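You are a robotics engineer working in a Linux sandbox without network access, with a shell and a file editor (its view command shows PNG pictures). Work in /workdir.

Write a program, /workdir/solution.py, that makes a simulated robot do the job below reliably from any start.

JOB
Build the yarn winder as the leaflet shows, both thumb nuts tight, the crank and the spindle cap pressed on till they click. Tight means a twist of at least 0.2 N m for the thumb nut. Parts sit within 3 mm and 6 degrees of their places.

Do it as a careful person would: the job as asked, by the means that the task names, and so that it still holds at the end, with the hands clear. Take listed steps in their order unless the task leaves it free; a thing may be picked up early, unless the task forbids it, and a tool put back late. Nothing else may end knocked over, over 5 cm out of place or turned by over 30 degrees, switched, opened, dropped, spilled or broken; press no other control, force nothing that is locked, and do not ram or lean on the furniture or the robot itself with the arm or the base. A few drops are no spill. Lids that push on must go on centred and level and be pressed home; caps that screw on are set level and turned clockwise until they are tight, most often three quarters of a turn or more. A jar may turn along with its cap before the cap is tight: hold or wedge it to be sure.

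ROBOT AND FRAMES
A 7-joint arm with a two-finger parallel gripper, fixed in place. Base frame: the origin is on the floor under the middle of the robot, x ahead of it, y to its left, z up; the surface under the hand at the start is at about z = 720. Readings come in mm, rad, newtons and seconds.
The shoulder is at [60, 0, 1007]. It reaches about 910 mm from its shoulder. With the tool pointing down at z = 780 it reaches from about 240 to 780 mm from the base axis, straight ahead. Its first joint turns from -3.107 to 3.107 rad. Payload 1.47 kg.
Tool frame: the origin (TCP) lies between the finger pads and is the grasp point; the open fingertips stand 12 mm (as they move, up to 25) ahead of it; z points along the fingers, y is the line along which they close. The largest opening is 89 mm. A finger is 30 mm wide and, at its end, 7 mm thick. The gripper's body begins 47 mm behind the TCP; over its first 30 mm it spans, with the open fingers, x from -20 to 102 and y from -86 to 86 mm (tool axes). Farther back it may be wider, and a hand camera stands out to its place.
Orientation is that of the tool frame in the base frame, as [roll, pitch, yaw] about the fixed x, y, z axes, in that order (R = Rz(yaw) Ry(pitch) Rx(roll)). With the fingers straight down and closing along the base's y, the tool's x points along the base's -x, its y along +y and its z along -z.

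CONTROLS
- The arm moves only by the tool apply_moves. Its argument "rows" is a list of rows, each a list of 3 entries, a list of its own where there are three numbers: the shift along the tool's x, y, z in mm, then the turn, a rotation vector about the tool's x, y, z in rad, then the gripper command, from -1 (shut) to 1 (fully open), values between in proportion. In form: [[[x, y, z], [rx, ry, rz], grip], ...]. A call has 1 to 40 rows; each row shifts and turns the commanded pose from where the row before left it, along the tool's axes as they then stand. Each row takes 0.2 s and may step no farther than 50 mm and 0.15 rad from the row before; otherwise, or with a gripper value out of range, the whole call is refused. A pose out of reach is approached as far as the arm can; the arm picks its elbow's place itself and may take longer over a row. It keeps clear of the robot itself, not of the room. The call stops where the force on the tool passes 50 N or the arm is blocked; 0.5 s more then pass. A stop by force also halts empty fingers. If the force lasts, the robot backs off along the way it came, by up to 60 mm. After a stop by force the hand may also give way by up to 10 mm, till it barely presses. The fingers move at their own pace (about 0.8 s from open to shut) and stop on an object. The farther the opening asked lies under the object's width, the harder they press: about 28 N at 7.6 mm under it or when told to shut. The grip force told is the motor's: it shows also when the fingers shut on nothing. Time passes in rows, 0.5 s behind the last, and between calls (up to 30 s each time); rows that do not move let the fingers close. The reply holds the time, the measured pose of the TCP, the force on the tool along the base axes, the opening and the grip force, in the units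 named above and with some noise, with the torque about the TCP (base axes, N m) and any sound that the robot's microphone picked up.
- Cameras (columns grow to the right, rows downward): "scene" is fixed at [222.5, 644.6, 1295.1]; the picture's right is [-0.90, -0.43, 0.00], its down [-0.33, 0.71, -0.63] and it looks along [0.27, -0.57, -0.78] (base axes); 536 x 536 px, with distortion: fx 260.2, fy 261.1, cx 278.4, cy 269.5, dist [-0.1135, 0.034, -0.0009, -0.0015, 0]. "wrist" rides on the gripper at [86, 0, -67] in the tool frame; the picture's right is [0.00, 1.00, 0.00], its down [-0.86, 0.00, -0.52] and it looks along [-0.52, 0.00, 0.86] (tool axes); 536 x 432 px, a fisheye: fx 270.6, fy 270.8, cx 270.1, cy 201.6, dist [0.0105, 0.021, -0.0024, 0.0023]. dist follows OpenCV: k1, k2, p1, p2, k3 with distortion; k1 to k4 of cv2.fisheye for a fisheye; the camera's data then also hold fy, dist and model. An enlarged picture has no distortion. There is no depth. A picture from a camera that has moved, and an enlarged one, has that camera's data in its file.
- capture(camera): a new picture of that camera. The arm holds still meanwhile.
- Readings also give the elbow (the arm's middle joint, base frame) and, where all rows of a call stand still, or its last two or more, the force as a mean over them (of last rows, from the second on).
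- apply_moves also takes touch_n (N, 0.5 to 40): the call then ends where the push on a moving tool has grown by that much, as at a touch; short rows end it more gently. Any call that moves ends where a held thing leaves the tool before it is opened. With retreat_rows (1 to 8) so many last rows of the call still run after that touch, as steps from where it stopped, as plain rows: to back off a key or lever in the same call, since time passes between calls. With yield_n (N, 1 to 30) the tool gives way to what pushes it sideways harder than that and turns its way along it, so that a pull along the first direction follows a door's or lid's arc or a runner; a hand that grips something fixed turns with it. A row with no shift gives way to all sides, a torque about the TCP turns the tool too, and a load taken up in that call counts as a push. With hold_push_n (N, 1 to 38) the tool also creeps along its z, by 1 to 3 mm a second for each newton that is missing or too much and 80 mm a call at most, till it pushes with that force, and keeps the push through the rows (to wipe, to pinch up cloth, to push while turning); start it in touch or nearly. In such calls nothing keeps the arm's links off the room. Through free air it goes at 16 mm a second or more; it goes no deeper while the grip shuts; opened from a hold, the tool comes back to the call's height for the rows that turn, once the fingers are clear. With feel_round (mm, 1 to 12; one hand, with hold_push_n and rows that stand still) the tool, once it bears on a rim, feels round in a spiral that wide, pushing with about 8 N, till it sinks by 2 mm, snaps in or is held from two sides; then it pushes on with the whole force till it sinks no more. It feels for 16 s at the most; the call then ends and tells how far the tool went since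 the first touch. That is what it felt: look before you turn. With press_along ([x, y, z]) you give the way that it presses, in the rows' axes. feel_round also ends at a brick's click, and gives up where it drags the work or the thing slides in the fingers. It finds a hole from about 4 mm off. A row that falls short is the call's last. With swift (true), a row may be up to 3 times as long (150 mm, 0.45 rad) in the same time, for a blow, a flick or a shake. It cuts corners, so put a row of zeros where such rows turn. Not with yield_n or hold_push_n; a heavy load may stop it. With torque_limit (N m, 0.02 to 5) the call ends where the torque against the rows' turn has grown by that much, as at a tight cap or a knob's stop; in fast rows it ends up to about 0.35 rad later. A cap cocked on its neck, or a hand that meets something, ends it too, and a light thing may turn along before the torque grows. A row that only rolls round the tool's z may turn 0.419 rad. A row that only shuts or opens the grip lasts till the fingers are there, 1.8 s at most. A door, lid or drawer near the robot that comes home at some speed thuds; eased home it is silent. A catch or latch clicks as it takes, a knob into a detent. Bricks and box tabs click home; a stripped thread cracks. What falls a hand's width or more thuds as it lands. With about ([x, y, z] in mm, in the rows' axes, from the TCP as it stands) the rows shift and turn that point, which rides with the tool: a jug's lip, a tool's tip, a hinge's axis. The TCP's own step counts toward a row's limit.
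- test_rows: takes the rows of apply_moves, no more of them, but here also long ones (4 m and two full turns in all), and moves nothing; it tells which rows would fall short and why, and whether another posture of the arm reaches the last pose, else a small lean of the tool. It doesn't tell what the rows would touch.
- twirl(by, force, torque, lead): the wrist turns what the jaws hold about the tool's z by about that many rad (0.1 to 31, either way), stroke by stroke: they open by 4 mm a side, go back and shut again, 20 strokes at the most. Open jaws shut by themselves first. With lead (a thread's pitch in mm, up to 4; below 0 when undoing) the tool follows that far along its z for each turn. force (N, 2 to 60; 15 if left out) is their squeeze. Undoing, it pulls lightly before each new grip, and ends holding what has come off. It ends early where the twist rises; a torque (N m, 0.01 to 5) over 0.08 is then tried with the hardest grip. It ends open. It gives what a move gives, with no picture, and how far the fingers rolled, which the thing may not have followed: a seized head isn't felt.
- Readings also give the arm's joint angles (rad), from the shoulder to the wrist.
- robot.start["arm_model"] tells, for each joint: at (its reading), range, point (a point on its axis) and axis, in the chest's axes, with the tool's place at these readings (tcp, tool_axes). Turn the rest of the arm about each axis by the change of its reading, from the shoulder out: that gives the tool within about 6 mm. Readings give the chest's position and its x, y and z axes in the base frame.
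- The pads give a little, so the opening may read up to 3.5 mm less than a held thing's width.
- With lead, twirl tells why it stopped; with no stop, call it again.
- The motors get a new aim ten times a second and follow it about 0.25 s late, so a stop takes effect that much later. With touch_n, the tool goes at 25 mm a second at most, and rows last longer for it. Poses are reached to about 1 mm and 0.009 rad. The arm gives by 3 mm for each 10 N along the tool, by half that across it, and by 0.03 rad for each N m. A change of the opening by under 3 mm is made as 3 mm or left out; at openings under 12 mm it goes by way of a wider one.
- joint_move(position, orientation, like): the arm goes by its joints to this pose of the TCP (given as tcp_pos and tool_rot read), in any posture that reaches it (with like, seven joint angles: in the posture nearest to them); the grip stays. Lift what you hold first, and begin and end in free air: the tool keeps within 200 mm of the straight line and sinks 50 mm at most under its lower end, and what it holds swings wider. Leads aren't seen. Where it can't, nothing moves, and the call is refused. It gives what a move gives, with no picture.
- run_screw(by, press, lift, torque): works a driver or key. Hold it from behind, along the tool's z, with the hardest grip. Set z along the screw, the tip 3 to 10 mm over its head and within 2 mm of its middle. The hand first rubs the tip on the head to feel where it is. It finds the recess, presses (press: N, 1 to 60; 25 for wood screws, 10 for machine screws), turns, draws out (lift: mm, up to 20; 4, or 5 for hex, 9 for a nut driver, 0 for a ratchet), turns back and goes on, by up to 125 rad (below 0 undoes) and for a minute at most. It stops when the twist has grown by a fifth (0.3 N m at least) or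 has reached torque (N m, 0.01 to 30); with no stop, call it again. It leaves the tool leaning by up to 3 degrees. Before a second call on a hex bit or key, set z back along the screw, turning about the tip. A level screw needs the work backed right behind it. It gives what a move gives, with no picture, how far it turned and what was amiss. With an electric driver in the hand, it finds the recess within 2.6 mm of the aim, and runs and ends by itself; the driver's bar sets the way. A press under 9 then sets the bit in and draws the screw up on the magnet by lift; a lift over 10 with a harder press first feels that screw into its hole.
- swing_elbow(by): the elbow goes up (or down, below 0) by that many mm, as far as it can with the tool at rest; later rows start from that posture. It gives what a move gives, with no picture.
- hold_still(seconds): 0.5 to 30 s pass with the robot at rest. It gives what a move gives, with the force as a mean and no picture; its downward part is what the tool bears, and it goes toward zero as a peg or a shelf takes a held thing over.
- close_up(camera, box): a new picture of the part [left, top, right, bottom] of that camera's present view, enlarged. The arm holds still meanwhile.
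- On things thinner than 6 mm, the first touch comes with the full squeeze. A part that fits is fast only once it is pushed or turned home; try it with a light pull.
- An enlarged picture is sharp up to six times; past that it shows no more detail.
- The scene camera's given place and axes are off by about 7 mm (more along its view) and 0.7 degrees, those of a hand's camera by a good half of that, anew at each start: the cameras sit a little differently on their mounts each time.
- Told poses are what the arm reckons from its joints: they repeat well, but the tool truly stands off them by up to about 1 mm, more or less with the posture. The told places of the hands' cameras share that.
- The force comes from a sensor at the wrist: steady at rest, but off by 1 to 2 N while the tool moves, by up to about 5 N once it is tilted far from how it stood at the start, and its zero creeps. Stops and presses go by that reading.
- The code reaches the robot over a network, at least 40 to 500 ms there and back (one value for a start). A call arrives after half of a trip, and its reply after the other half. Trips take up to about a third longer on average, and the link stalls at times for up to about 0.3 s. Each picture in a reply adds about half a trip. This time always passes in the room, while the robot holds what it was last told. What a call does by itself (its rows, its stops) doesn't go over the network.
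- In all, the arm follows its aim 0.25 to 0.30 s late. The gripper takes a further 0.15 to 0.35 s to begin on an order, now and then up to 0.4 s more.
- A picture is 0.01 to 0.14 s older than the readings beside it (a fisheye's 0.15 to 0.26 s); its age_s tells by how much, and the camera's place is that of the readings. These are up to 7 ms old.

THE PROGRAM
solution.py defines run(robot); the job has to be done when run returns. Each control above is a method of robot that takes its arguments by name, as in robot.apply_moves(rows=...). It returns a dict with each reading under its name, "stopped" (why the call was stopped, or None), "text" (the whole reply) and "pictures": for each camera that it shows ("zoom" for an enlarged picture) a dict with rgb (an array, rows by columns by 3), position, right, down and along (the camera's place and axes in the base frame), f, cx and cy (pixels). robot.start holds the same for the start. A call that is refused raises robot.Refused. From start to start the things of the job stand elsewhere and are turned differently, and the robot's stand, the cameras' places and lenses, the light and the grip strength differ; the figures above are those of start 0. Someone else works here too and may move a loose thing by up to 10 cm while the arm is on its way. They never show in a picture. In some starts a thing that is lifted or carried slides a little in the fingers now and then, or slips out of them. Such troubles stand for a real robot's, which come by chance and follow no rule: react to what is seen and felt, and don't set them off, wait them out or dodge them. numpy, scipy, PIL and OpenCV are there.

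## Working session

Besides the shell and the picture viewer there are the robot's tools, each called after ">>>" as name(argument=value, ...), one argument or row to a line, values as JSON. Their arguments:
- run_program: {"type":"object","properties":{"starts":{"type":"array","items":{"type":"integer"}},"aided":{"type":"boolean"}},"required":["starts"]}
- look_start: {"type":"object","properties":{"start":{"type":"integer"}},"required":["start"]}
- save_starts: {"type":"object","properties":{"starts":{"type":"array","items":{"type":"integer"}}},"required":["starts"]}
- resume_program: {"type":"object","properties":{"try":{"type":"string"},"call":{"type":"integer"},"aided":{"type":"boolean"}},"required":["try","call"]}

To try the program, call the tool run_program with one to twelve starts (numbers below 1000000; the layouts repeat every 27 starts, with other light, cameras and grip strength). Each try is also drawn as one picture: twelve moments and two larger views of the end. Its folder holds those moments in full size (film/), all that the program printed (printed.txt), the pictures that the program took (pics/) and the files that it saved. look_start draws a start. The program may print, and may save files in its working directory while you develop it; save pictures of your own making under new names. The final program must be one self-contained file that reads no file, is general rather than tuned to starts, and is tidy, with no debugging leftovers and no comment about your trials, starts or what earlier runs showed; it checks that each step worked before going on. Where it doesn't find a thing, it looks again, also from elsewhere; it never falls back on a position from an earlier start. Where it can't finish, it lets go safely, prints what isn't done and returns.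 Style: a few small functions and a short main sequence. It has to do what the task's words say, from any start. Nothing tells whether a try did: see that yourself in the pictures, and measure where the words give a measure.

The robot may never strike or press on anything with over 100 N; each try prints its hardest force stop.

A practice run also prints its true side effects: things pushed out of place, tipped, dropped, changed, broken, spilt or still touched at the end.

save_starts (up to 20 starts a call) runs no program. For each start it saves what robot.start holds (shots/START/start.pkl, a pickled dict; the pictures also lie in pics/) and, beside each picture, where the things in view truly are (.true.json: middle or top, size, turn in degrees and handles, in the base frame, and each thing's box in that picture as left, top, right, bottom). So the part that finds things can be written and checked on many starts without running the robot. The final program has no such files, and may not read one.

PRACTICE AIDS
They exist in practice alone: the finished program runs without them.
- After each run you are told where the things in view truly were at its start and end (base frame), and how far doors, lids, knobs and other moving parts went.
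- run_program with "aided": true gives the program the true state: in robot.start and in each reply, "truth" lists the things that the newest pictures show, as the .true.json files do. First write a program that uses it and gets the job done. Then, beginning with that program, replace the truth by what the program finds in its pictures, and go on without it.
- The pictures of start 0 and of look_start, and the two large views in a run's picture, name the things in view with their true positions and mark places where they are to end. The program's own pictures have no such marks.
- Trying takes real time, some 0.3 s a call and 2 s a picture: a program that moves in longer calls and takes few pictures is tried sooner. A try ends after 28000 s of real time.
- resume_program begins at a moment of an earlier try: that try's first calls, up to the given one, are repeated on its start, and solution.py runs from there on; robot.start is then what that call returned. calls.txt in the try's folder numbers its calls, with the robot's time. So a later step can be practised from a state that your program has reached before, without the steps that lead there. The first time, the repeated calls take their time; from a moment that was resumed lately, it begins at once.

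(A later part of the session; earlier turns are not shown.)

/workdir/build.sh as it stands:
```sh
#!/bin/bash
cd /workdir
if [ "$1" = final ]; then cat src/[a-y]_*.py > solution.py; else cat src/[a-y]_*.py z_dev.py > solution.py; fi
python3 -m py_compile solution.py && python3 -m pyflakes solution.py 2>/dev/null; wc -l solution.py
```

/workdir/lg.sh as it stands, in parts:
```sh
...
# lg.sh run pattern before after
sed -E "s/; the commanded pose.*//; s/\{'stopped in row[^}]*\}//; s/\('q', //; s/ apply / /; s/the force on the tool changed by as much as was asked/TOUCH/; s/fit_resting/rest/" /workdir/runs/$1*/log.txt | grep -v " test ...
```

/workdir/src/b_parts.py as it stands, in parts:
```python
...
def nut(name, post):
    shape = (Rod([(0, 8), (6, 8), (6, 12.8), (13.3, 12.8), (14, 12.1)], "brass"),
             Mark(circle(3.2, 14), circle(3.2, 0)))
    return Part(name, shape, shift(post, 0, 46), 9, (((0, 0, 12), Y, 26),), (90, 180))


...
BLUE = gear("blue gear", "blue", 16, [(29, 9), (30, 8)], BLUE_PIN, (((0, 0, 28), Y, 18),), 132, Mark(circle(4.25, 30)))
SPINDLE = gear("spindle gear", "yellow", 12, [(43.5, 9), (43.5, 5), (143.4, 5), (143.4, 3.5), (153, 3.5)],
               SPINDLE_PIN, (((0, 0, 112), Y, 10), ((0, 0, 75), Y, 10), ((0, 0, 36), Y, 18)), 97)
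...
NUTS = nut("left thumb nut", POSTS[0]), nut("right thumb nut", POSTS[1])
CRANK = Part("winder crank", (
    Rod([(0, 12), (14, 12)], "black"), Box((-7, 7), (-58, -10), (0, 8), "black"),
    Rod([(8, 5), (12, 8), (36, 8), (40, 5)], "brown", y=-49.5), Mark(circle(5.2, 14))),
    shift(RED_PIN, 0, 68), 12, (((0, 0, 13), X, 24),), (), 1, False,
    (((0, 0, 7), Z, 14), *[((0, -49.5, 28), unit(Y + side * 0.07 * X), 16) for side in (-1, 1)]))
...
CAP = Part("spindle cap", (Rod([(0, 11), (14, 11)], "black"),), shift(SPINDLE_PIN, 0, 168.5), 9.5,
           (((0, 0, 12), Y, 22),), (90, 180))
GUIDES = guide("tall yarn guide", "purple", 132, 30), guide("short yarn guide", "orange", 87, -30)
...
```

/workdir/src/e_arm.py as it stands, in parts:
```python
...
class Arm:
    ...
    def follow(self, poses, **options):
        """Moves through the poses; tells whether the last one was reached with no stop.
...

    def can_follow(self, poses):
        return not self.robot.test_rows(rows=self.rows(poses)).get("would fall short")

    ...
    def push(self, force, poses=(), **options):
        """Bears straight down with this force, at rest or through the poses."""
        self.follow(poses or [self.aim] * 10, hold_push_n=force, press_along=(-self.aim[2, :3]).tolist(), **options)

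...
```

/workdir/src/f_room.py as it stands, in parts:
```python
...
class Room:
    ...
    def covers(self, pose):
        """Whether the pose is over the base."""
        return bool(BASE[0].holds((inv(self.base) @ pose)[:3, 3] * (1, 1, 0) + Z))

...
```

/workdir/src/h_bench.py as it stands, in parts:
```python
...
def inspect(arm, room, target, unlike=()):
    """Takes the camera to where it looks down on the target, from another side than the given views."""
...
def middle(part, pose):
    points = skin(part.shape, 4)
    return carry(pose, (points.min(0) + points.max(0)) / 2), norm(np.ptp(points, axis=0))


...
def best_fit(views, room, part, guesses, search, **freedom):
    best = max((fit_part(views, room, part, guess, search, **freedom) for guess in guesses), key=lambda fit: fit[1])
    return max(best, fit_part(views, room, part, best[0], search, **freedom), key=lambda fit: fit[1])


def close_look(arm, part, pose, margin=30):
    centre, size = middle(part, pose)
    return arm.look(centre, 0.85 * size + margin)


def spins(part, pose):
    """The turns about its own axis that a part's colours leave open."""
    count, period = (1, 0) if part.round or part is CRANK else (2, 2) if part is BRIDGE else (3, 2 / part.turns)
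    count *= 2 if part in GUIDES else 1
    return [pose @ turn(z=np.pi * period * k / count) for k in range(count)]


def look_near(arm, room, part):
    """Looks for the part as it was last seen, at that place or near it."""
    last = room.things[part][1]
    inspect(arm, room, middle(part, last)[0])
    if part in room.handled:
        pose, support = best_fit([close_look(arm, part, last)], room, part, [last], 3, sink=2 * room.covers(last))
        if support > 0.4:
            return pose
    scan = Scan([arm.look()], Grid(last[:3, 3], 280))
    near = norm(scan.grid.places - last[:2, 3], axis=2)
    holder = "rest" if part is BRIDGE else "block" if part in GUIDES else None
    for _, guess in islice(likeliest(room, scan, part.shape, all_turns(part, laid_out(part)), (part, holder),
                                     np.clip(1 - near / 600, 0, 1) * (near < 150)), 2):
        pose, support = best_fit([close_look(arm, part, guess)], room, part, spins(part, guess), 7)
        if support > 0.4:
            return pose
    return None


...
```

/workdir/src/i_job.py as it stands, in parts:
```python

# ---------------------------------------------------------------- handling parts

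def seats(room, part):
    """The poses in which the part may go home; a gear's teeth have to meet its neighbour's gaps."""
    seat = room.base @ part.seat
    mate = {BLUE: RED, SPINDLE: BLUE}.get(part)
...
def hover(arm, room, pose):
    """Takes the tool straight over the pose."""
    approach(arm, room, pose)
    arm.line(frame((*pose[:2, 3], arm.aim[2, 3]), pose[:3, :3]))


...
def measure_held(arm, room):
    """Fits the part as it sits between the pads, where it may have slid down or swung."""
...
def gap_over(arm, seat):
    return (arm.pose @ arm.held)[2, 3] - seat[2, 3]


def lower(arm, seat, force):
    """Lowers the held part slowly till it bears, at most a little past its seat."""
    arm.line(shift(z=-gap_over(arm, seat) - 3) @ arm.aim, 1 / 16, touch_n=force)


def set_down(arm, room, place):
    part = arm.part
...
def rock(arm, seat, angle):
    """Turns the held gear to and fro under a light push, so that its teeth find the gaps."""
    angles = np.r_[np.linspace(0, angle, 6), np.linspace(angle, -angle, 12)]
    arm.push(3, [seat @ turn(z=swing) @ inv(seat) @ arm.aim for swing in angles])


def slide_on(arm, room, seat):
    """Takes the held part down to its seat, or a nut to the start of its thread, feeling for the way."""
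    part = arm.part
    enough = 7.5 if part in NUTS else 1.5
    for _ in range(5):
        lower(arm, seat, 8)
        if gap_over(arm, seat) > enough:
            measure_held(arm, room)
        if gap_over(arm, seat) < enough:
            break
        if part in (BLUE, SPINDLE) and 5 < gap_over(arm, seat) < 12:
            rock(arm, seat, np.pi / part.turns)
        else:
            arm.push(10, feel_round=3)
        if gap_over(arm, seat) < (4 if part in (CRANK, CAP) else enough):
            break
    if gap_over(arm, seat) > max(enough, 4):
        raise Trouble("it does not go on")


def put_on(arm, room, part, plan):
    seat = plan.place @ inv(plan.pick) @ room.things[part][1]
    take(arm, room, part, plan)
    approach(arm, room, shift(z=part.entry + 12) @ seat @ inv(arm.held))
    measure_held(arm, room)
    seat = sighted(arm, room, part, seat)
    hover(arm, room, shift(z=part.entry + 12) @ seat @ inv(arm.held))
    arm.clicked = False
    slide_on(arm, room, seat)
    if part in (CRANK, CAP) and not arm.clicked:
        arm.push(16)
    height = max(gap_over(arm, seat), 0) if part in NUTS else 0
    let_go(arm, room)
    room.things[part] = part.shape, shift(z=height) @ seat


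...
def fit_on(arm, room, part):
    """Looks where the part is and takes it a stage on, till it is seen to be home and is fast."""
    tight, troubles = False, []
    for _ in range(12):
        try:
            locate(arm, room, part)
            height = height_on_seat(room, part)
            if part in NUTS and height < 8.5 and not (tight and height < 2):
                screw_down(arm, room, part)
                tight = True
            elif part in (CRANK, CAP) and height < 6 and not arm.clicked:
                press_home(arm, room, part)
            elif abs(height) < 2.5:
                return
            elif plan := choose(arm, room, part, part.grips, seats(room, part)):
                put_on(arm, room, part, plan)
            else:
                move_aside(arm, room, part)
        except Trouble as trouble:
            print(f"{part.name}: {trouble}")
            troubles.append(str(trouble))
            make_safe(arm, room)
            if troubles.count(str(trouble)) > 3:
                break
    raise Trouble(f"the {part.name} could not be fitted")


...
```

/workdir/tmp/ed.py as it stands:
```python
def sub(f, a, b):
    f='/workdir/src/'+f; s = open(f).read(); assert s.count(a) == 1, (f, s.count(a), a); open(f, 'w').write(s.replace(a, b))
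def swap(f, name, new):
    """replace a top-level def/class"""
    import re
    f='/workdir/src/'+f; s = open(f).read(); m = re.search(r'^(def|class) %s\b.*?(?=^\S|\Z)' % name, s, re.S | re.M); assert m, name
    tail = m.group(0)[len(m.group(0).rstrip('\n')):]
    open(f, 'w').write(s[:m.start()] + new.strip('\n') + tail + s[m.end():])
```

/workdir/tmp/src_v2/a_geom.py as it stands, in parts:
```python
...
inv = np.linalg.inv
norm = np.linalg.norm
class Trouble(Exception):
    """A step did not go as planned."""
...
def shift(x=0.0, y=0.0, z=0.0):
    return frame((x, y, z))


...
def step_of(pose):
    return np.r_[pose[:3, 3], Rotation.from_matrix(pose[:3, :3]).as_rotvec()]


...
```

View /workdir/tmp/a.png

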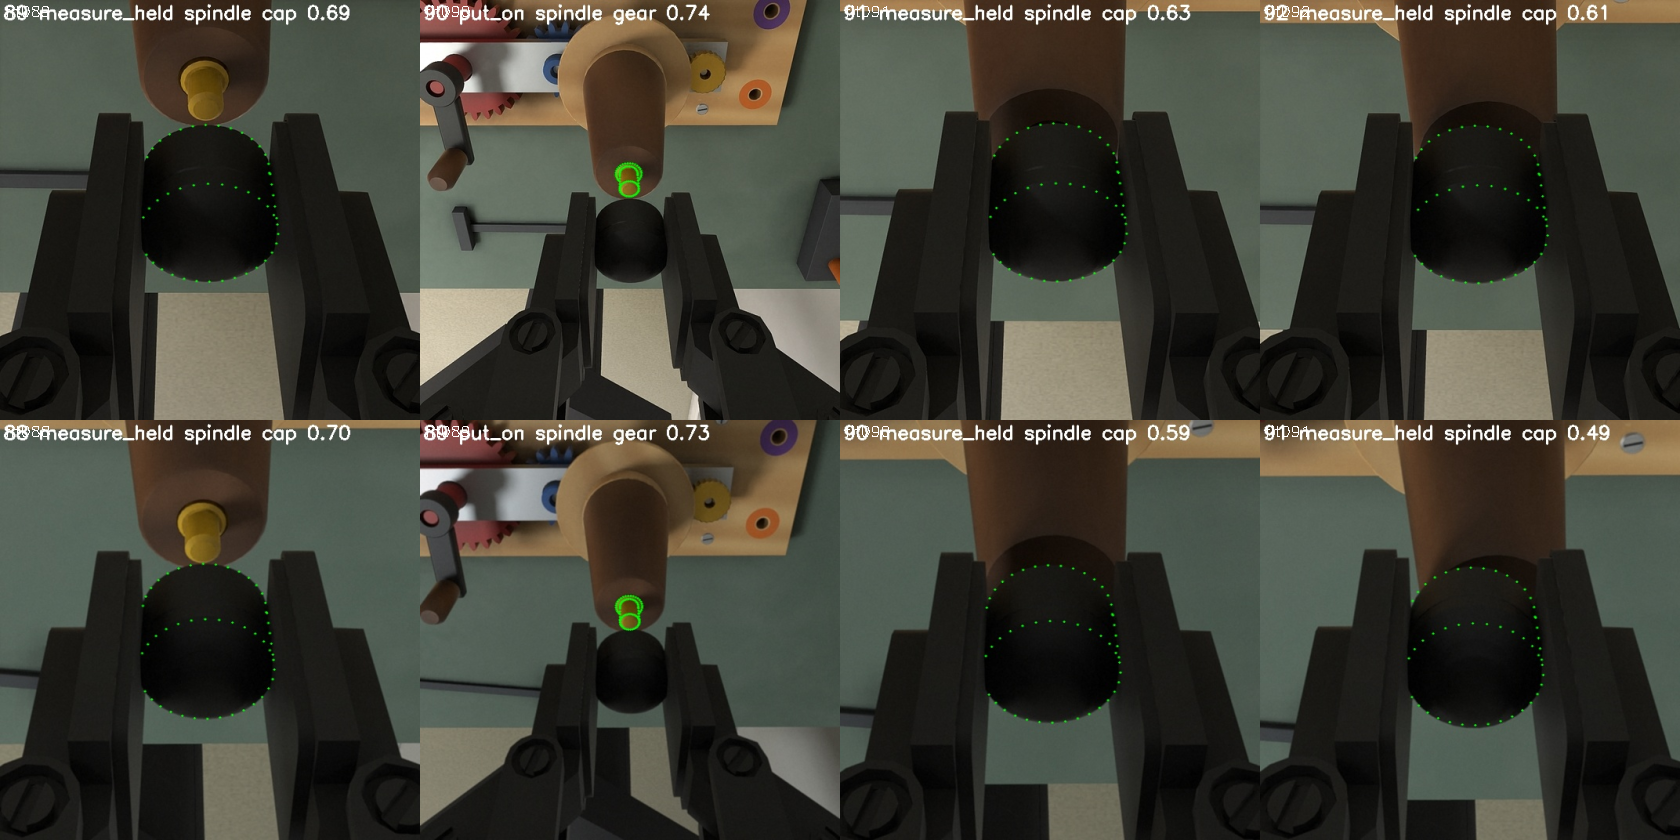

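```bash
cd /workdir && grep -hE "^(PLAN|AT|HELD|GAP|PEAK|IDENT)" runs/020_start3/log.txt | cut -c1-150 | head -75; grep -hE "^(PLAN|AT|HELD|GAP|PEAK|IDENT)" runs/020_start0/log.txt | sed -n '/cone platter/,$p' | cut -c1-150 | head -40
```

```text
AT red gear inf [-218.05 -123.95    0.08] tilt 0
PLAN red gear ('2.3', 18, '(268.9 494.6 763.0 h71.5 l-0.0)', '(475.4 463.5 788.0 h83.6 l-0.0)')
IDENT red gear [177.76 467.14 720.  ] (array([177.57, 467.7 , 719.77]), np.float64(0.9999999999999997)) 0.7766754766885853
AT red gear inf [-263.65 -207.52   -0.2 ] tilt 0
PLAN red gear ('2.3', 18, '(177.6 467.7 762.8 h70.0 l-0.0)', '(475.4 463.5 788.0 h83.6 l-0.0)')
HELD red gear [ 0.25 -0.96  5.44 -1.41  7.41 21.09]
GAP red gear [0.35 0.01 0.55]
AT red gear 1.1 [-49.89   0.46  26.14] tilt 0
AT blue gear inf [-219.03    0.98    0.05] tilt 0
PLAN blue gear ('3.7', 18, '(356.5 583.6 758.0 h62.1 l-0.0)', '(522.5 416.4 783.0 h34.0 l-0.0)')
HELD blue gear [ 0.25 -0.15 -0.61  2.27  5.35 -8.57]
GAP blue gear [0.41 0.38 0.8 ]
AT blue gear 1.6 [16.78  0.69 26.55] tilt 0
AT spindle gear inf [ 196.22 -113.35    0.03] tilt 0
PLAN spindle gear ('2.2', 10, '(569.4 209.3 838.9 h8.6 l-0.0)', '(552.6 386.3 863.8 h44.7 l-0.0)')
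HELD spindle gear [ 0.15 -0.27  0.24  2.59 -0.13 -0.39]
GAP spindle gear [ 0.36 -0.03  0.1 ]
AT spindle gear -1.4 [59.48  0.19 23.57] tilt 0
AT gear bridge inf [  -9.94 -180.34   10.13] tilt 0
PLAN gear bridge ('7.5', 34, '(361.0 323.4 754.5 h134.0 l0.0)', '(495.2 443.7 782.4 h135.0 l0.0)')
HELD gear bridge [ 0.07 -0.39  0.08  0.18 -0.32 -0.34]
GAP gear bridge [0.17 0.43 0.4 ]
AT gear bridge 0.5 [-0.55 -0.57 38.55] tilt 0
AT left thumb nut inf [ 170.66 -179.16    0.03] tilt 0
PLAN left thumb nut ('3.8', 26, '(504.8 180.8 746.3 h15.0 l-0.0)', '(432.9 505.9 792.3 h60.0 l-0.0)')
HELD left thumb nut [ 0.21 -0.33 -0.26 -0.27 -8.55 -0.01]
GAP left thumb nut [-0.01  0.02  6.91]
AT left thumb nut 8.7 [-110.15    1.16   54.7 ] tilt 0
PLAN left thumb nut ('3.8', 26, '(433.7 506.8 801.0 h60.0 l-0.0)', '(432.9 505.9 792.3 h60.0 l-0.0)')
HELD left thumb nut [-2.06 -0.68  2.06  0.36 -7.15 -0.1 ]
GAP left thumb nut [ 0.47 -0.13  6.41]
AT left thumb nut 8.1 [-110.09    0.75   54.08] tilt 0
PEAK 0.36
AT left thumb nut 1.8 [-110.7    -0.24   47.8 ] tilt 0
AT right thumb nut inf [  54.89 -267.96    0.03] tilt 0
PLAN right thumb nut ('5.9', 26, '(360.2 199.8 746.3 h30.0 l-0.0)', '(588.6 350.4 792.3 h150.0 l0.0)')
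HELD right thumb nut [ 2.04 -0.28  0.33 -0.03 -8.2  -0.01]
GAP right thumb nut [ 0.54 -0.46  6.23]
AT right thumb nut 7.7 [109.25   0.38  53.66] tilt 0
PEAK 0.04
PEAK 0.04
PEAK 0.06
PEAK 0.38
AT right thumb nut 1.4 [110.16   0.58  47.39] tilt 0
AT winder crank inf [-61.19 -70.24  12.02] tilt 92
PLAN winder crank None
PLAN winder crank None
PLAN winder crank ('26.9', 16, '(415.2 364.7 746.9 h27.4 l2.0)', '(435.7 343.8 746.9 h119.9 l2.0)')
HELD winder crank [ 1.42 -0.09 -0.07  0.33 -6.1   3.02]
GAP winder crank [0.21 0.72 0.11]
AT winder crank inf [ -35.12 -154.27   12.03] tilt 92
PLAN winder crank None
PLAN winder crank ('22.5', 16, '(438.1 336.1 749.7 h119.5 l52.0)', '(307.3 459.1 756.2 h64.0 l-40.0)')
HELD winder crank [-0.27 -0.41 -0.53 -0.17 -7.15  2.29]
GAP winder crank [-0.05  0.09  0.8 ]
AT winder crank inf [-206.32 -155.88    0.03] tilt 0
PLAN winder crank ('4.7', 24, '(254.6 463.7 748.4 h150.1 l-0.0)', '(475.4 463.5 816.4 h45.0 l-0.0)')
HELD winder crank [-1.47 -0.19 -0.59 -1.55  7.17  0.02]
GAP winder crank [0.19 0.99 1.98]
HELD winder crank [-0.6  -0.33  0.11  0.5   3.71 -6.58]
AT winder crank -0.9 [-49.84   0.13  67.06] tilt 0
AT cone platter inf [ 371.93 -205.91    0.01] tilt 0
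PLAN cone platter None
PLAN cone platter ('6.9', 48, '(624.8 25.7 750.4 h120.0 l0.0)', '(413.4 343.0 750.4 h45.0 l0.0)')
HELD cone platter [-0.89 -0.18  5.94  0.07 23.28  0.14]
GAP cone platter [-0.52  0.83  0.18]
AT cone platter inf [  -9.04 -135.06    0.03] tilt 0
PLAN cone platter ('16.4', 48, '(412.2 333.2 755.8 h120.0 l40.0)', '(554.4 379.9 824.3 h105.0 l40.0)')
HELD cone platter [-0.75 -0.56  0.6   0.79  6.76  0.63]
GAP cone platter [-0.03  0.53 -0.94]
AT cone platter -1.7 [59.21 -0.16 66.77] tilt 0
AT winding cone inf [332.46  36.37   0.03] tilt 0
PLAN winding cone ('3.5', 35, '(770.6 218.6 788.2 h15.0 l10.0)', '(551.9 385.5 874.7 h45.0 l10.0)')
HELD winding cone [ 0.92 -0.61 -0.94  0.97 -4.88  0.17]
GAP winding cone [2.5  0.5  0.49]
AT cone platter inf [ 199.69 -163.63    0.66] tilt 0
PLAN cone platter ('16.5', 48, '(464.1 177.6 755.8 h-60.0 l40.0)', '(478.1 390.2 823.6 h-30.0 l40.0)')
HELD cone platter [ -3.13  -0.15   2.72   0.43 -11.85   0.28]
GAP cone platter [ 1.12 -1.58 -0.03]
AT cone platter -1.8 [58.54  0.25 66.7 ] tilt 0
AT winding cone inf [100.8  102.49   0.66] tilt 0
PLAN winding cone ('2.8', 35, '(580.8 425.0 788.3 h45.0 l-0.0)', '(478.9 381.9 874.2 h45.0 l0.0)')
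HELD winding cone [-0.69 -0.46  0.5  -3.67 -2.31 -0.34]
GAP winding cone [ 0.89  1.07 -0.28]
AT winding cone -0.9 [59.23  0.27 85.57] tilt 0
AT spindle cap inf [349.26   3.47   0.67] tilt 0
PLAN spindle cap ('3.8', 22, '(691.4 184.2 746.5 h15.0 l-0.0)', '(483.8 386.9 914.3 h45.0 l0.0)')
HELD spindle cap [ -1.51  -0.42   1.31   0.55 -14.19  -0.01]
GAP spindle cap [1.77 0.36 8.52]
HELD spindle cap [ 0.38 -0.02 -0.28 -0.17 -2.78  0.  ]
GAP spindle cap [4.35 4.81 6.81]
HELD spindle cap [-0.74 -0.06 -0.59 -0.05 -8.79  0.  ]
IDENT spindle cap [528.99 584.76 730.96] (array([515.  , 591.61, 730.93]), np.float64(-2.827231554954299e-11)) 0.5705720274630239
AT spindle cap inf [-63.55 166.77  11.6 ] tilt 90
PLAN spindle cap None
PLAN spindle cap None
PLAN spindle cap None
AT spindle cap inf [-63.57 166.38  11.6 ] tilt 90
PLAN spindle cap None
PLAN spindle cap None
PLAN spindle cap None
AT spindle cap inf [-63.43 166.75  11.6 ] tilt 90
PLAN spindle cap None
PLAN spindle cap None
PLAN spindle cap None
AT spindle cap inf [-63.52 166.48  11.6 ] tilt 90
PLAN spindle cap None
PLAN spindle cap None
PLAN spindle cap None
```

```bash
cd /workdir && for r in 020_start0 020_start3; do grep -E "^  #5[6-9][0-9]|^  #60[0-9]|^AT winder|^GAP winder" runs/$r/log.txt | grep -v " test " | sed -n '/lower.*touch_n.: 8/,$p' | sed -E "s/; the commanded pose.*one//; s/'stopped in row[^}]*\}//; s/\('q', .*//; s/ apply / /; s/'press_along': \[[^]]*\]//" | cut -c1-230 | head -20; echo; done
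```

```text
  #587 lower 15 {'touch_n': 8} t1127 (407.6 464.5 825.3 h45.1 l-0.5) F [-0.6, 0.0, 2.1] T [-0.02, -0.06, 0.0] w 24.0 stopped in row 13: the force on the tool changed by as much as was asked; the commanded pose now lies on the row'
GAP winder crank [-0.22  0.4  10.84]
  #590 slide_on<put_on 10 {'hold_push_n': 10, , 'feel_round': 3} t1135 (408.2 463.6 815.5 h45.2 l0.1) F [-1.2, -0.1, 3.1] T [0.0, -0.09, -0.01] w 24.0 stopped in row 10: it sank and bears again, or is held from two sides'} 
  #591 put_on<fit_on 10 {'hold_push_n': 16, } t1138 (408.4 464.4 815.1 h45.2 l0.3) F [-5.4, -4.8, 15.2] T [-0.11, 0.0, 0.0] w 24.0   
  #592 let_go<put_on 1  t1140 (408.3 464.1 815.3 h45.2 l0.3) F [-0.3, 0.1, 1.5] T [-0.03, -0.05, 0.0] w 38.8   
  #593 approach<let_go 1  t1141 (408.5 463.8 839.5 h45.2 l0.2) F [-0.2, 0.2, 1.4] T [-0.02, -0.04, -0.01] w 38.8   
  #594 approach<let_go 2  t1142 (407.7 464.7 846.4 h45.2 l0.1) F [-0.3, 0.2, 1.5] T [-0.02, -0.04, -0.01] w 38.8   
  #595 approach<inspect 6  t1144 (397.9 458.0 979.5 h53.5 l13.6) F [-0.2, 0.1, 1.3] T [-0.05, 0.0, 0.0] w 38.8   
AT winder crank 0.8 [-50.3   -1.75  68.79] tilt 0
  #598 press_home<fit_on 1  t1147 (397.0 457.8 979.0 h53.5 l14.0) F [0.1, 0.1, 1.7] T [-0.07, 0.03, 0.0] w 0.0   
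  #599 approach<hover 6  t1149 (405.1 464.4 847.1 h44.7 l0.2) F [0.0, -0.2, 1.3] T [0.04, 0.0, 0.0] w 0.0   
  #600 hover<reach_down 1  t1150 (405.1 462.9 846.8 h45.3 l0.2) F [-0.1, 0.0, 1.3] T [-0.01, -0.02, 0.0] w 0.0   
  #601 reach_down<press_home 5 {'touch_n': 6} t1152 (405.4 463.6 831.5 h45.3 l0.2) F [-0.1, 0.1, 1.3] T [-0.02, -0.01, 0.0] w 0.0   
  #602 press_home<fit_on 5 {'touch_n': 4} t1153 (405.6 463.7 827.5 h45.3 l0.2) F [-0.1, 0.0, 2.2] T [-0.03, -0.02, -0.01] w 0.0 stopped in row 4: the force on the tool changed by as much as was asked; the commanded pose now lies o
  #603 press_home<fit_on 10 {'hold_push_n': 20, } t1156 (405.9 464.9 826.4 h45.3 l0.5) F [-3.2, -4.7, 19.7] T [-0.24, 0.13, 0.0] w 0.0  {'heard': 'snap'} 
  #604 approach<inspect 1  t1157 (405.0 463.4 835.0 h45.3 l0.2) F [0.0, -0.1, 1.3] T [0.01, -0.01, 0.0] w 0.0   
  #605 approach<inspect 6  t1158 (396.0 457.8 980.9 h53.3 l13.9) F [-0.3, 0.0, 1.6] T [-0.06, 0.0, 0.0] w 0.0   
AT winder crank -1.4 [-50.35  -0.29  66.61] tilt 0
  #608 approach<inspect 9  t1163 (479.3 177.3 901.5 h23.2 l14.1) F [0.2, -0.5, 1.4] T [0.04, 0.08, 0.02] w 0.0   

  #562 lower 15 {'touch_n': 8} t1109 (478.0 464.7 818.0 h45.0 l0.2) F [-0.8, -0.5, 5.1] T [-0.06, -0.03, 0.0] w 24.1   
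GAP winder crank [0.19 0.99 1.98]
  #565 slide_on<put_on 10 {'hold_push_n': 10, , 'feel_round': 3} t1120 (477.7 463.8 818.3 h44.7 l2.0) F [-0.8, 0.1, 1.0] T [-0.03, -0.1, 0.0] w 24.1 stopped in row 10: it sank and bears again, or is held from two sides'} 
  #566 put_on<fit_on 10 {'hold_push_n': 16, } t1123 (478.0 464.6 816.6 h44.7 l2.3) F [-5.6, -5.3, 16.4] T [-0.21, 0.04, 0.0] w 24.1  {'heard': 'snap'} 
  #567 let_go<put_on 1  t1125 (478.2 464.6 816.0 h44.7 l2.0) F [-0.6, 0.2, -0.5] T [-0.03, -0.11, -0.01] w 38.9   
  #568 approach<let_go 1  t1126 (477.7 464.0 837.9 h44.7 l2.0) F [-0.4, 0.1, -0.6] T [0.0, -0.09, 0.0] w 38.9   
  #569 approach<let_go 2  t1127 (478.3 464.3 848.0 h44.7 l2.4) F [-0.7, 0.2, -0.7] T [-0.02, -0.12, -0.02] w 38.9   
  #570 approach<inspect 6  t1129 (466.9 454.4 979.6 h48.2 l13.9) F [-0.7, -0.4, -0.7] T [0.08, -0.11, -0.01] w 38.9   
AT winder crank -0.9 [-49.84   0.13  67.06] tilt 0
  #573 approach<inspect 13  t1134 (601.2 35.8 896.9 h-27.8 l28.2) F [-0.1, 0.5, -1.5] T [-0.11, -0.14, -0.04] w 38.9   
  #578 take<move_aside 1  t1141 (601.0 36.0 897.0 h-27.8 l28.2) F [-0.2, 0.4, -1.7] T [-0.1, -0.16, -0.03] w 62.7   
  #579 approach<take 23  t1146 (616.7 34.0 824.8 h119.9 l-0.1) F [-0.6, 0.3, -0.5] T [-0.05, -0.12, -0.01] w 62.7   
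  #582 approach<hover 3  t1149 (617.1 34.1 815.0 h120.0 l-0.1) F [-0.5, 0.4, -0.6] T [-0.05, -0.11, 0.0] w 62.7   
  #583 hover<reach_down 1  t1150 (624.8 27.1 815.1 h120.0 l0.0) F [-0.5, 0.6, -0.6] T [-0.08, -0.09, -0.01] w 62.7   
  #584 reach_down<take 20 {'touch_n': 6} t1154 (625.1 27.1 750.3 h120.0 l-0.1) F [-0.4, 0.4, -0.5] T [-0.05, -0.08, 0.0] w 62.7   
  #587 take<move_aside 1  t1158 (625.0 27.0 750.8 h120.0 l-0.1) F [-0.6, 0.2, -0.6] T [-0.01, -0.1, 0.0] w 46.9   
  #588 approach<set_down 2  t1159 (624.7 27.3 815.4 h120.0 l0.0) F [-0.3, 0.5, -1.1] T [-0.05, -0.07, -0.01] w 46.9   
  #589 approach<set_down 15  t1163 (413.3 343.7 782.1 h45.2 l-0.2) F [-0.5, 0.6, -1.0] T [-0.08, -0.09, 0.0] w 46.5   
  #592 approach<hover 2  t1166 (414.8 344.5 785.1 h45.0 l-1.4) F [-0.6, 0.2, -0.7] T [-0.01, -0.12, -0.01] w 46.5   
  #593 hover<set_down 1  t1167 (414.8 344.5 785.0 h45.0 l-1.4) F [-0.5, 0.4, -1.0] T [-0.05, -0.1, 0.0] w 46.5   
```

```bash
cd /workdir && cp -r src tmp/src_v3 && cat tmp/ed.py && cat > tmp/e1.py <<'EOF'
exec(open('/workdir/tmp/ed.py').read())
sub('e_arm', '''    def can_follow(self, poses):''', '''    def settle(self, goal):
        """Rises to the goal's height, goes over to it, and takes out a miss that is more than the usual scatter."""
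        self.follow([shift(z=goal[2, 3] - self.aim[2, 3]) @ self.aim, goal])
        for _ in range(2):
            if norm(step_of(inv(goal) @ self.pose) * (1, 1, 0, 70, 70, 70)) > 0.8:
                self.aim = self.pose
                self.follow([goal])

    def can_follow(self, poses):''')
swap('i_job', 'lower', '''def lower(arm, seat, force):
    """Lowers the held part till it bears, at most a little past its seat; it creeps at first."""
    way = gap_over(arm, seat) + 3
    depths = np.r_[np.arange(1, min(way, 7)), np.arange(7, way, 2.5), way]
    arm.follow([shift(z=-depth) @ arm.aim for depth in depths], touch_n=force)
''')
swap('i_job', 'slide_on', '''def slide_on(arm, room, seat):
    """Takes the held part down to its seat, or a nut to the start of its thread.

    Where it stands up on something, it is lifted a little and tried at spots round about.
    """
    part, level, tries = arm.part, arm.part.entry, 0
    enough = 7.5 if part in NUTS else 4 if part in (CRANK, CAP) else 2
    while tries < len(SPOTS):
        arm.settle(shift(SPOTS[tries].real, SPOTS[tries].imag, level + 3) @ seat @ inv(arm.held))
        lower(arm, seat, 7)
        if gap_over(arm, seat) > enough:
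            if part in (BLUE, SPINDLE) and 5 < gap_over(arm, seat) < 12:
                rock(arm, seat, np.pi / part.turns)
            elif tries % 7 == 3:
                arm.push(10, feel_round=3)
            elif tries % 7 == 1:
                measure_held(arm, room)
        beside = norm((inv(seat) @ arm.pose @ arm.held)[:2, 3]) > 6
        if gap_over(arm, seat) < enough and not beside:
            return
        if not beside and gap_over(arm, seat) < level - 3:
            level, tries = gap_over(arm, seat), 0
        tries += 1
    raise Trouble("it does not go on")
''')
sub('i_job', '''# ---------------------------------------------------------------- handling parts
''', '''# ---------------------------------------------------------------- handling parts

SPOTS = np.r_[0, 0, 0.9 * np.exp(1j * np.pi / 3 * np.array([0, 3, 1, 4, 2, 5])), 1.7 * np.exp(5j * np.pi / 6 * np.arange(12))]

''')
sub('i_job', '''    hover(arm, room, shift(z=part.entry + 12) @ seat @ inv(arm.held))
    arm.clicked = False''', '''    hover(arm, room, shift(z=part.entry + 8) @ seat @ inv(arm.held))
    arm.clicked = False''')
sub('i_job', "arm.push(16)", "arm.push(19)")
sub('h_bench', '''    if part in room.handled:
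        pose, support = best_fit([close_look(arm, part, last)], room, part, [last], 3, sink=2 * room.covers(last))
        if support > 0.4:
            return pose
''', '''    if part in room.handled:
        views = [close_look(arm, part, last)]
        if room.covers(last):
            inspect(arm, room, middle(part, last)[0], views)
            views.append(close_look(arm, part, last))
        pose, support = best_fit(views, room, part, spins(part, last), 3, sink=3 * room.covers(last))
        if support > 0.4:
            return pose
''')
sub('i_job', "not (tight and height < 2)", "not (tight and height < 3)")
sub('i_job', "abs(height) < 2.5:", "abs(height) < 3:")
sub('b_parts', '''(((0, 0, 12), Y, 26),), (90, 180))''', '''(((0, 0, 12), Y, 26),), (90, 180), spare_grips=(((0, 0, 7), Z, 14),))''')
sub('b_parts', '''(((0, 0, 12), Y, 22),), (90, 180))''', '''(((0, 0, 12), Y, 22),), (90, 180), spare_grips=(((0, 0, 9), Z, 18),))''')
EOF
python3 tmp/e1.py && ./build.sh
```

```text
def sub(f, a, b):
    f='/workdir/src/'+f; s = open(f).read(); assert s.count(a) == 1, (f, s.count(a), a); open(f, 'w').write(s.replace(a, b))
def swap(f, name, new):
    """replace a top-level def/class"""
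    import re
    f='/workdir/src/'+f; s = open(f).read(); m = re.search(r'^(def|class) %s\b.*?(?=^\S|\Z)' % name, s, re.S | re.M); assert m, name
    tail = m.group(0)[len(m.group(0).rstrip('\n')):]
    open(f, 'w').write(s[:m.start()] + new.strip('\n') + tail + s[m.end():])Traceback (most recent call last):
  File "/workdir/tmp/e1.py", line 2, in <module>
    sub('e_arm', '''    def can_follow(self, poses):''', '''    def settle(self, goal):
    ~~~^^^^^^^^^^^^^^^^^^^^^^^^^^^^^^^^^^^^^^^^^^^^^^^^^^^^^^^^^^^^^^^^^^^^^^^^^^^^^^^^
            """Rises to the goal's height, goes over to it, and takes out a miss that is more than the usual scatter."""
            ^^^^^^^^^^^^^^^^^^^^^^^^^^^^^^^^^^^^^^^^^^^^^^^^^^^^^^^^^^^^^^^^^^^^^^^^^^^^^^^^^^^^^^^^^^^^^^^^^^^^^^^^^^^^
    ...<5 lines>...
    
    
        def can_follow(self, poses):''')
        ^^^^^^^^^^^^^^^^^^^^^^^^^^^^^^^^
  File "<string>", line 2, in sub
FileNotFoundError: [Errno 2] No such file or directory: '/workdir/src/e_arm'
```

```bash
cd /workdir && sed -i "s#f='/workdir/src/'+f;#f='/workdir/src/'+f+('' if f.endswith('.py') else '.py');#" tmp/ed.py && python3 - <<'EOF'
s=open('/workdir/tmp/e1.py').read()
a=s.index("        beside = norm("); b=s.index("    raise Trouble(\"it does not go on\")")
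s=s[:a]+'''        tries += 1
        if norm((inv(seat) @ arm.pose @ arm.held)[:2, 3]) < 6:
            if gap_over(arm, seat) < enough:
                return
            level, tries = gap_over(arm, seat), 1 if gap_over(arm, seat) < lowest - 3 else tries
            lowest = min(lowest, level)
'''+s[b:]
s=s.replace("part, level, tries = arm.part, arm.part.entry, 0","part, level, lowest, tries = arm.part, arm.part.entry, arm.part.entry, 0")
open('/workdir/tmp/e1.py','w').write(s)
EOF
python3 tmp/e1.py && ./build.sh
```

```text
1625 solution.py
```

>>> run_program(
  starts=[1,2,4,5],
)

```text
start 1: the program ran to its end; ended at 698 s after 336 calls; force stops 0; side effects: none; picture: runs/021_start1/film.png
truly, at the start (base frame, mm): red gear middle [224.0, 439.0, 747.0], turned 139.0 degrees; blue gear middle [546.0, 528.0, 735.0], turned 144.0 degrees; spindle gear middle [637.0, 452.0, 796.0], turned 21.0 degrees; gear bridge middle [362.0, 308.0, 734.0], turned -40.0 degrees; cone platter middle [835.0, 284.0, 729.0], turned -95.0 degrees; winding cone middle [565.0, 202.0, 761.0], turned 168.0 degrees; tall yarn guide middle [685.0, 161.0, 794.0], turned 50.0 degrees; short yarn guide middle [646.0, 115.0, 772.0], turned 50.0 degrees; thumb nut middle [393.0, 666.0, 727.0], turned 3.0 degrees; thumb nut middle [679.0, 294.0, 727.0], turned 114.0 degrees; winder crank middle [466.0, 335.0, 740.0], turned 44.0 degrees; spindle cap middle [516.0, 267.0, 729.0], turned 127.0 degrees; guide block middle [665.0, 138.0, 732.0], turned -40.0 degrees
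truly, at the end (base frame, mm): red gear middle [477.0, 463.0, 772.0], turned 109.0 degrees; blue gear middle [524.0, 416.0, 760.0], turned 136.0 degrees; spindle gear middle [554.0, 386.0, 821.0], turned 14.0 degrees; gear bridge middle [513.0, 428.0, 762.0], turned -45.0 degrees; cone platter middle [835.0, 284.0, 729.0], turned -95.0 degrees; winding cone middle [565.0, 202.0, 761.0], turned 168.0 degrees; tall yarn guide middle [685.0, 161.0, 794.0], turned 50.0 degrees; short yarn guide middle [646.0, 115.0, 772.0], turned 50.0 degrees; thumb nut middle [435.0, 506.0, 773.0], turned -20.0 degrees; thumb nut middle [590.0, 350.0, 779.0], turned 130.0 degrees; winder crank middle [466.0, 335.0, 740.0], turned 44.0 degrees; spindle cap middle [516.0, 267.0, 729.0], turned 127.0 degrees; guide block middle [665.0, 138.0, 732.0], turned -40.0 degrees; bridge rest middle [362.0, 308.0, 725.0], turned -40.0 degrees; leaflet middle [703.0, 637.0, 853.0], turned -53.0 degrees
Stopped: row 1 steps farther than a row can; nothing moved. Not done: right thumb nut, winder crank, cone platter, winding cone, spindle cap, tall yarn guide, short yarn guide.

start 2: the program ran to its end; ended at 800 s after 378 calls; force stops 0; side effects: none; picture: runs/021_start2/film.png
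truly, at the start (base frame, mm): red gear middle [245.0, 536.0, 747.0], turned 30.0 degrees; blue gear middle [368.0, 646.0, 735.0], turned -115.0 degrees; spindle gear middle [661.0, 151.0, 796.0], turned 168.0 degrees; gear bridge middle [228.0, 343.0, 734.0], turned -41.0 degrees; cone platter middle [377.0, 351.0, 729.0], turned -1.0 degrees; winding cone middle [656.0, 299.0, 761.0], turned -36.0 degrees; tall yarn guide middle [505.0, 167.0, 794.0], turned 41.0 degrees; short yarn guide middle [460.0, 127.0, 772.0], turned 41.0 degrees; thumb nut middle [165.0, 576.0, 727.0], turned -135.0 degrees; thumb nut middle [512.0, 510.0, 727.0], turned 99.0 degrees; winder crank middle [468.0, 241.0, 730.0], turned -169.0 degrees; spindle cap middle [604.0, 259.0, 729.0], turned 31.0 degrees; bridge rest middle [228.0, 343.0, 725.0], turned -41.0 degrees; guide block middle [482.0, 147.0, 732.0], turned -49.0 degrees; green braiding bobbin middle [97.0, 617.0, 738.0], turned -45.0 degrees; red braiding bobbin middle [141.0, 679.0, 738.0], turned -45.0 degrees
truly, at the end (base frame, mm): red gear middle [406.0, 464.0, 772.0], turned 45.0 degrees; blue gear middle [453.0, 416.0, 760.0], turned -110.0 degrees; spindle gear middle [483.0, 386.0, 821.0], turned -168.0 degrees; gear bridge middle [441.0, 429.0, 762.0], turned -45.0 degrees; cone platter middle [377.0, 351.0, 729.0], turned -1.0 degrees; winding cone middle [656.0, 299.0, 761.0], turned -36.0 degrees; tall yarn guide middle [505.0, 167.0, 794.0], turned 41.0 degrees; short yarn guide middle [460.0, 127.0, 772.0], turned 41.0 degrees; thumb nut middle [227.0, 485.0, 727.0], turned -180.0 degrees; thumb nut middle [364.0, 506.0, 773.0], turned 47.0 degrees; winder crank middle [468.0, 241.0, 730.0], turned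 -169.0 degrees; spindle cap middle [604.0, 259.0, 729.0], turned 31.0 degrees; bridge rest middle [228.0, 343.0, 725.0], turned -41.0 degrees; green braiding bobbin middle [97.0, 617.0, 738.0], turned -45.0 degrees; blue braiding bobbin middle [35.0, 573.0, 738.0], turned -45.0 degrees; red braiding bobbin middle [141.0, 679.0, 738.0], turned -45.0 degrees
Stopped: row 1 steps farther than a row can; nothing moved. Not done: right thumb nut, winder crank, cone platter, winding cone, spindle cap, tall yarn guide, short yarn guide.

start 4: the program ran to its end; ended at 658 s after 316 calls; force stops 0; side effects: none; picture: runs/021_start4/film.png
truly, at the start (base frame, mm): red gear middle [272.0, 409.0, 747.0], turned -39.0 degrees; blue gear middle [285.0, 549.0, 735.0], turned -130.0 degrees; spindle gear middle [662.0, 172.0, 796.0], turned -110.0 degrees; gear bridge middle [403.0, 171.0, 734.0], turned -50.0 degrees; cone platter middle [559.0, 150.0, 729.0], turned 47.0 degrees; winding cone middle [846.0, 214.0, 761.0], turned 51.0 degrees; tall yarn guide middle [646.0, 40.0, 794.0], turned 65.0 degrees; short yarn guide middle [620.0, -14.0, 772.0], turned 65.0 degrees; thumb nut middle [380.0, 470.0, 727.0], turned -26.0 degrees; thumb nut middle [667.0, 324.0, 727.0], turned 26.0 degrees; winder crank middle [720.0, 229.0, 730.0], turned 98.0 degrees; spindle cap middle [376.0, 365.0, 729.0], turned -137.0 degrees; guide block middle [633.0, 13.0, 732.0], turned -25.0 degrees; bridge rest middle [403.0, 171.0, 725.0], turned -50.0 degrees
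truly, at the end (base frame, mm): red gear middle [477.0, 392.0, 772.0], turned -58.0 degrees; blue gear middle [525.0, 345.0, 760.0], turned -157.0 degrees; spindle gear middle [554.0, 315.0, 821.0], turned -76.0 degrees; gear bridge middle [513.0, 357.0, 762.0], turned -45.0 degrees; cone platter middle [559.0, 150.0, 729.0], turned 47.0 degrees; winding cone middle [846.0, 214.0, 761.0], turned 51.0 degrees; tall yarn guide middle [646.0, 40.0, 794.0], turned 65.0 degrees; short yarn guide middle [620.0, -14.0, 772.0], turned 65.0 degrees; thumb nut middle [435.0, 435.0, 773.0], turned -121.0 degrees; thumb nut middle [488.0, 205.0, 727.0], turned 68.0 degrees; winder crank middle [720.0, 229.0, 730.0], turned 98.0 degrees; spindle cap middle [376.0, 365.0, 729.0], turned -137.0 degrees; leaflet middle [696.0, 512.0, 853.0], turned -49.0 degrees; bridge rest middle [403.0, 171.0, 725.0], turned -50.0 degrees; guide block middle [633.0, 13.0, 732.0], turned -25.0 degrees
Stopped: row 1 steps farther than a row can; nothing moved. Not done: right thumb nut, winder crank, cone platter, winding cone, spindle cap, tall yarn guide, short yarn guide.

start 5: the program ran to its end; ended at 637 s after 339 calls; force stops 0; side effects: none; picture: runs/021_start5/film.png
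truly, at the start (base frame, mm): red gear middle [168.0, 610.0, 747.0], turned 99.0 degrees; blue gear middle [208.0, 481.0, 735.0], turned -68.0 degrees; spindle gear middle [622.0, 337.0, 796.0], turned -26.0 degrees; gear bridge middle [212.0, 340.0, 734.0], turned -33.0 degrees; cone platter middle [366.0, 211.0, 729.0], turned 166.0 degrees; winding cone middle [550.0, 258.0, 761.0], turned -143.0 degrees; tall yarn guide middle [554.0, 136.0, 794.0], turned 21.0 degrees; short yarn guide middle [499.0, 114.0, 772.0], turned 21.0 degrees; thumb nut middle [177.0, 258.0, 727.0], turned 47.0 degrees; thumb nut middle [408.0, 573.0, 727.0], turned -66.0 degrees; winder crank middle [485.0, 429.0, 730.0], turned -23.0 degrees; spindle cap middle [273.0, 179.0, 729.0], turned -1.0 degrees; guide block middle [527.0, 125.0, 732.0], turned -69.0 degrees; bridge rest middle [212.0, 340.0, 725.0], turned -33.0 degrees
truly, at the end (base frame, mm): red gear middle [336.0, 463.0, 772.0], turned 58.0 degrees; blue gear middle [383.0, 416.0, 760.0], turned 22.0 degrees; spindle gear middle [413.0, 386.0, 821.0], turned 14.0 degrees; gear bridge middle [371.0, 427.0, 762.0], turned -45.0 degrees; cone platter middle [366.0, 211.0, 729.0], turned 166.0 degrees; winding cone middle [550.0, 258.0, 761.0], turned -143.0 degrees; tall yarn guide middle [554.0, 136.0, 794.0], turned 21.0 degrees; short yarn guide middle [499.0, 114.0, 772.0], turned 21.0 degrees; thumb nut middle [449.0, 350.0, 779.0], turned 86.0 degrees; thumb nut middle [293.0, 506.0, 773.0], turned -121.0 degrees; winder crank middle [485.0, 429.0, 730.0], turned -23.0 degrees; spindle cap middle [273.0, 179.0, 729.0], turned -1.0 degrees; leaflet middle [637.0, 540.0, 853.0], turned -48.0 degrees; guide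 block middle [527.0, 125.0, 732.0], turned -69.0 degrees; bridge rest middle [211.0, 341.0, 725.0], turned -33.0 degrees
solution.py:575: RuntimeWarning: invalid value encountered in sqrt
  return SHOULDER + along * way + np.sqrt(UPPER_ARM ** 2 - along ** 2) * unit(Z - way[2] * way)
solution.py:474: RuntimeWarning: invalid value encountered in cast
  index = np.clip(np.rint((points[..., :2] - self.corner) / self.cell).astype(int), 0, self.count - 1)
Stopped: row 1 steps farther than a row can; nothing moved. Not done: right thumb nut, winder crank, cone platter, winding cone, spindle cap, tall yarn guide, short yarn guide.
```

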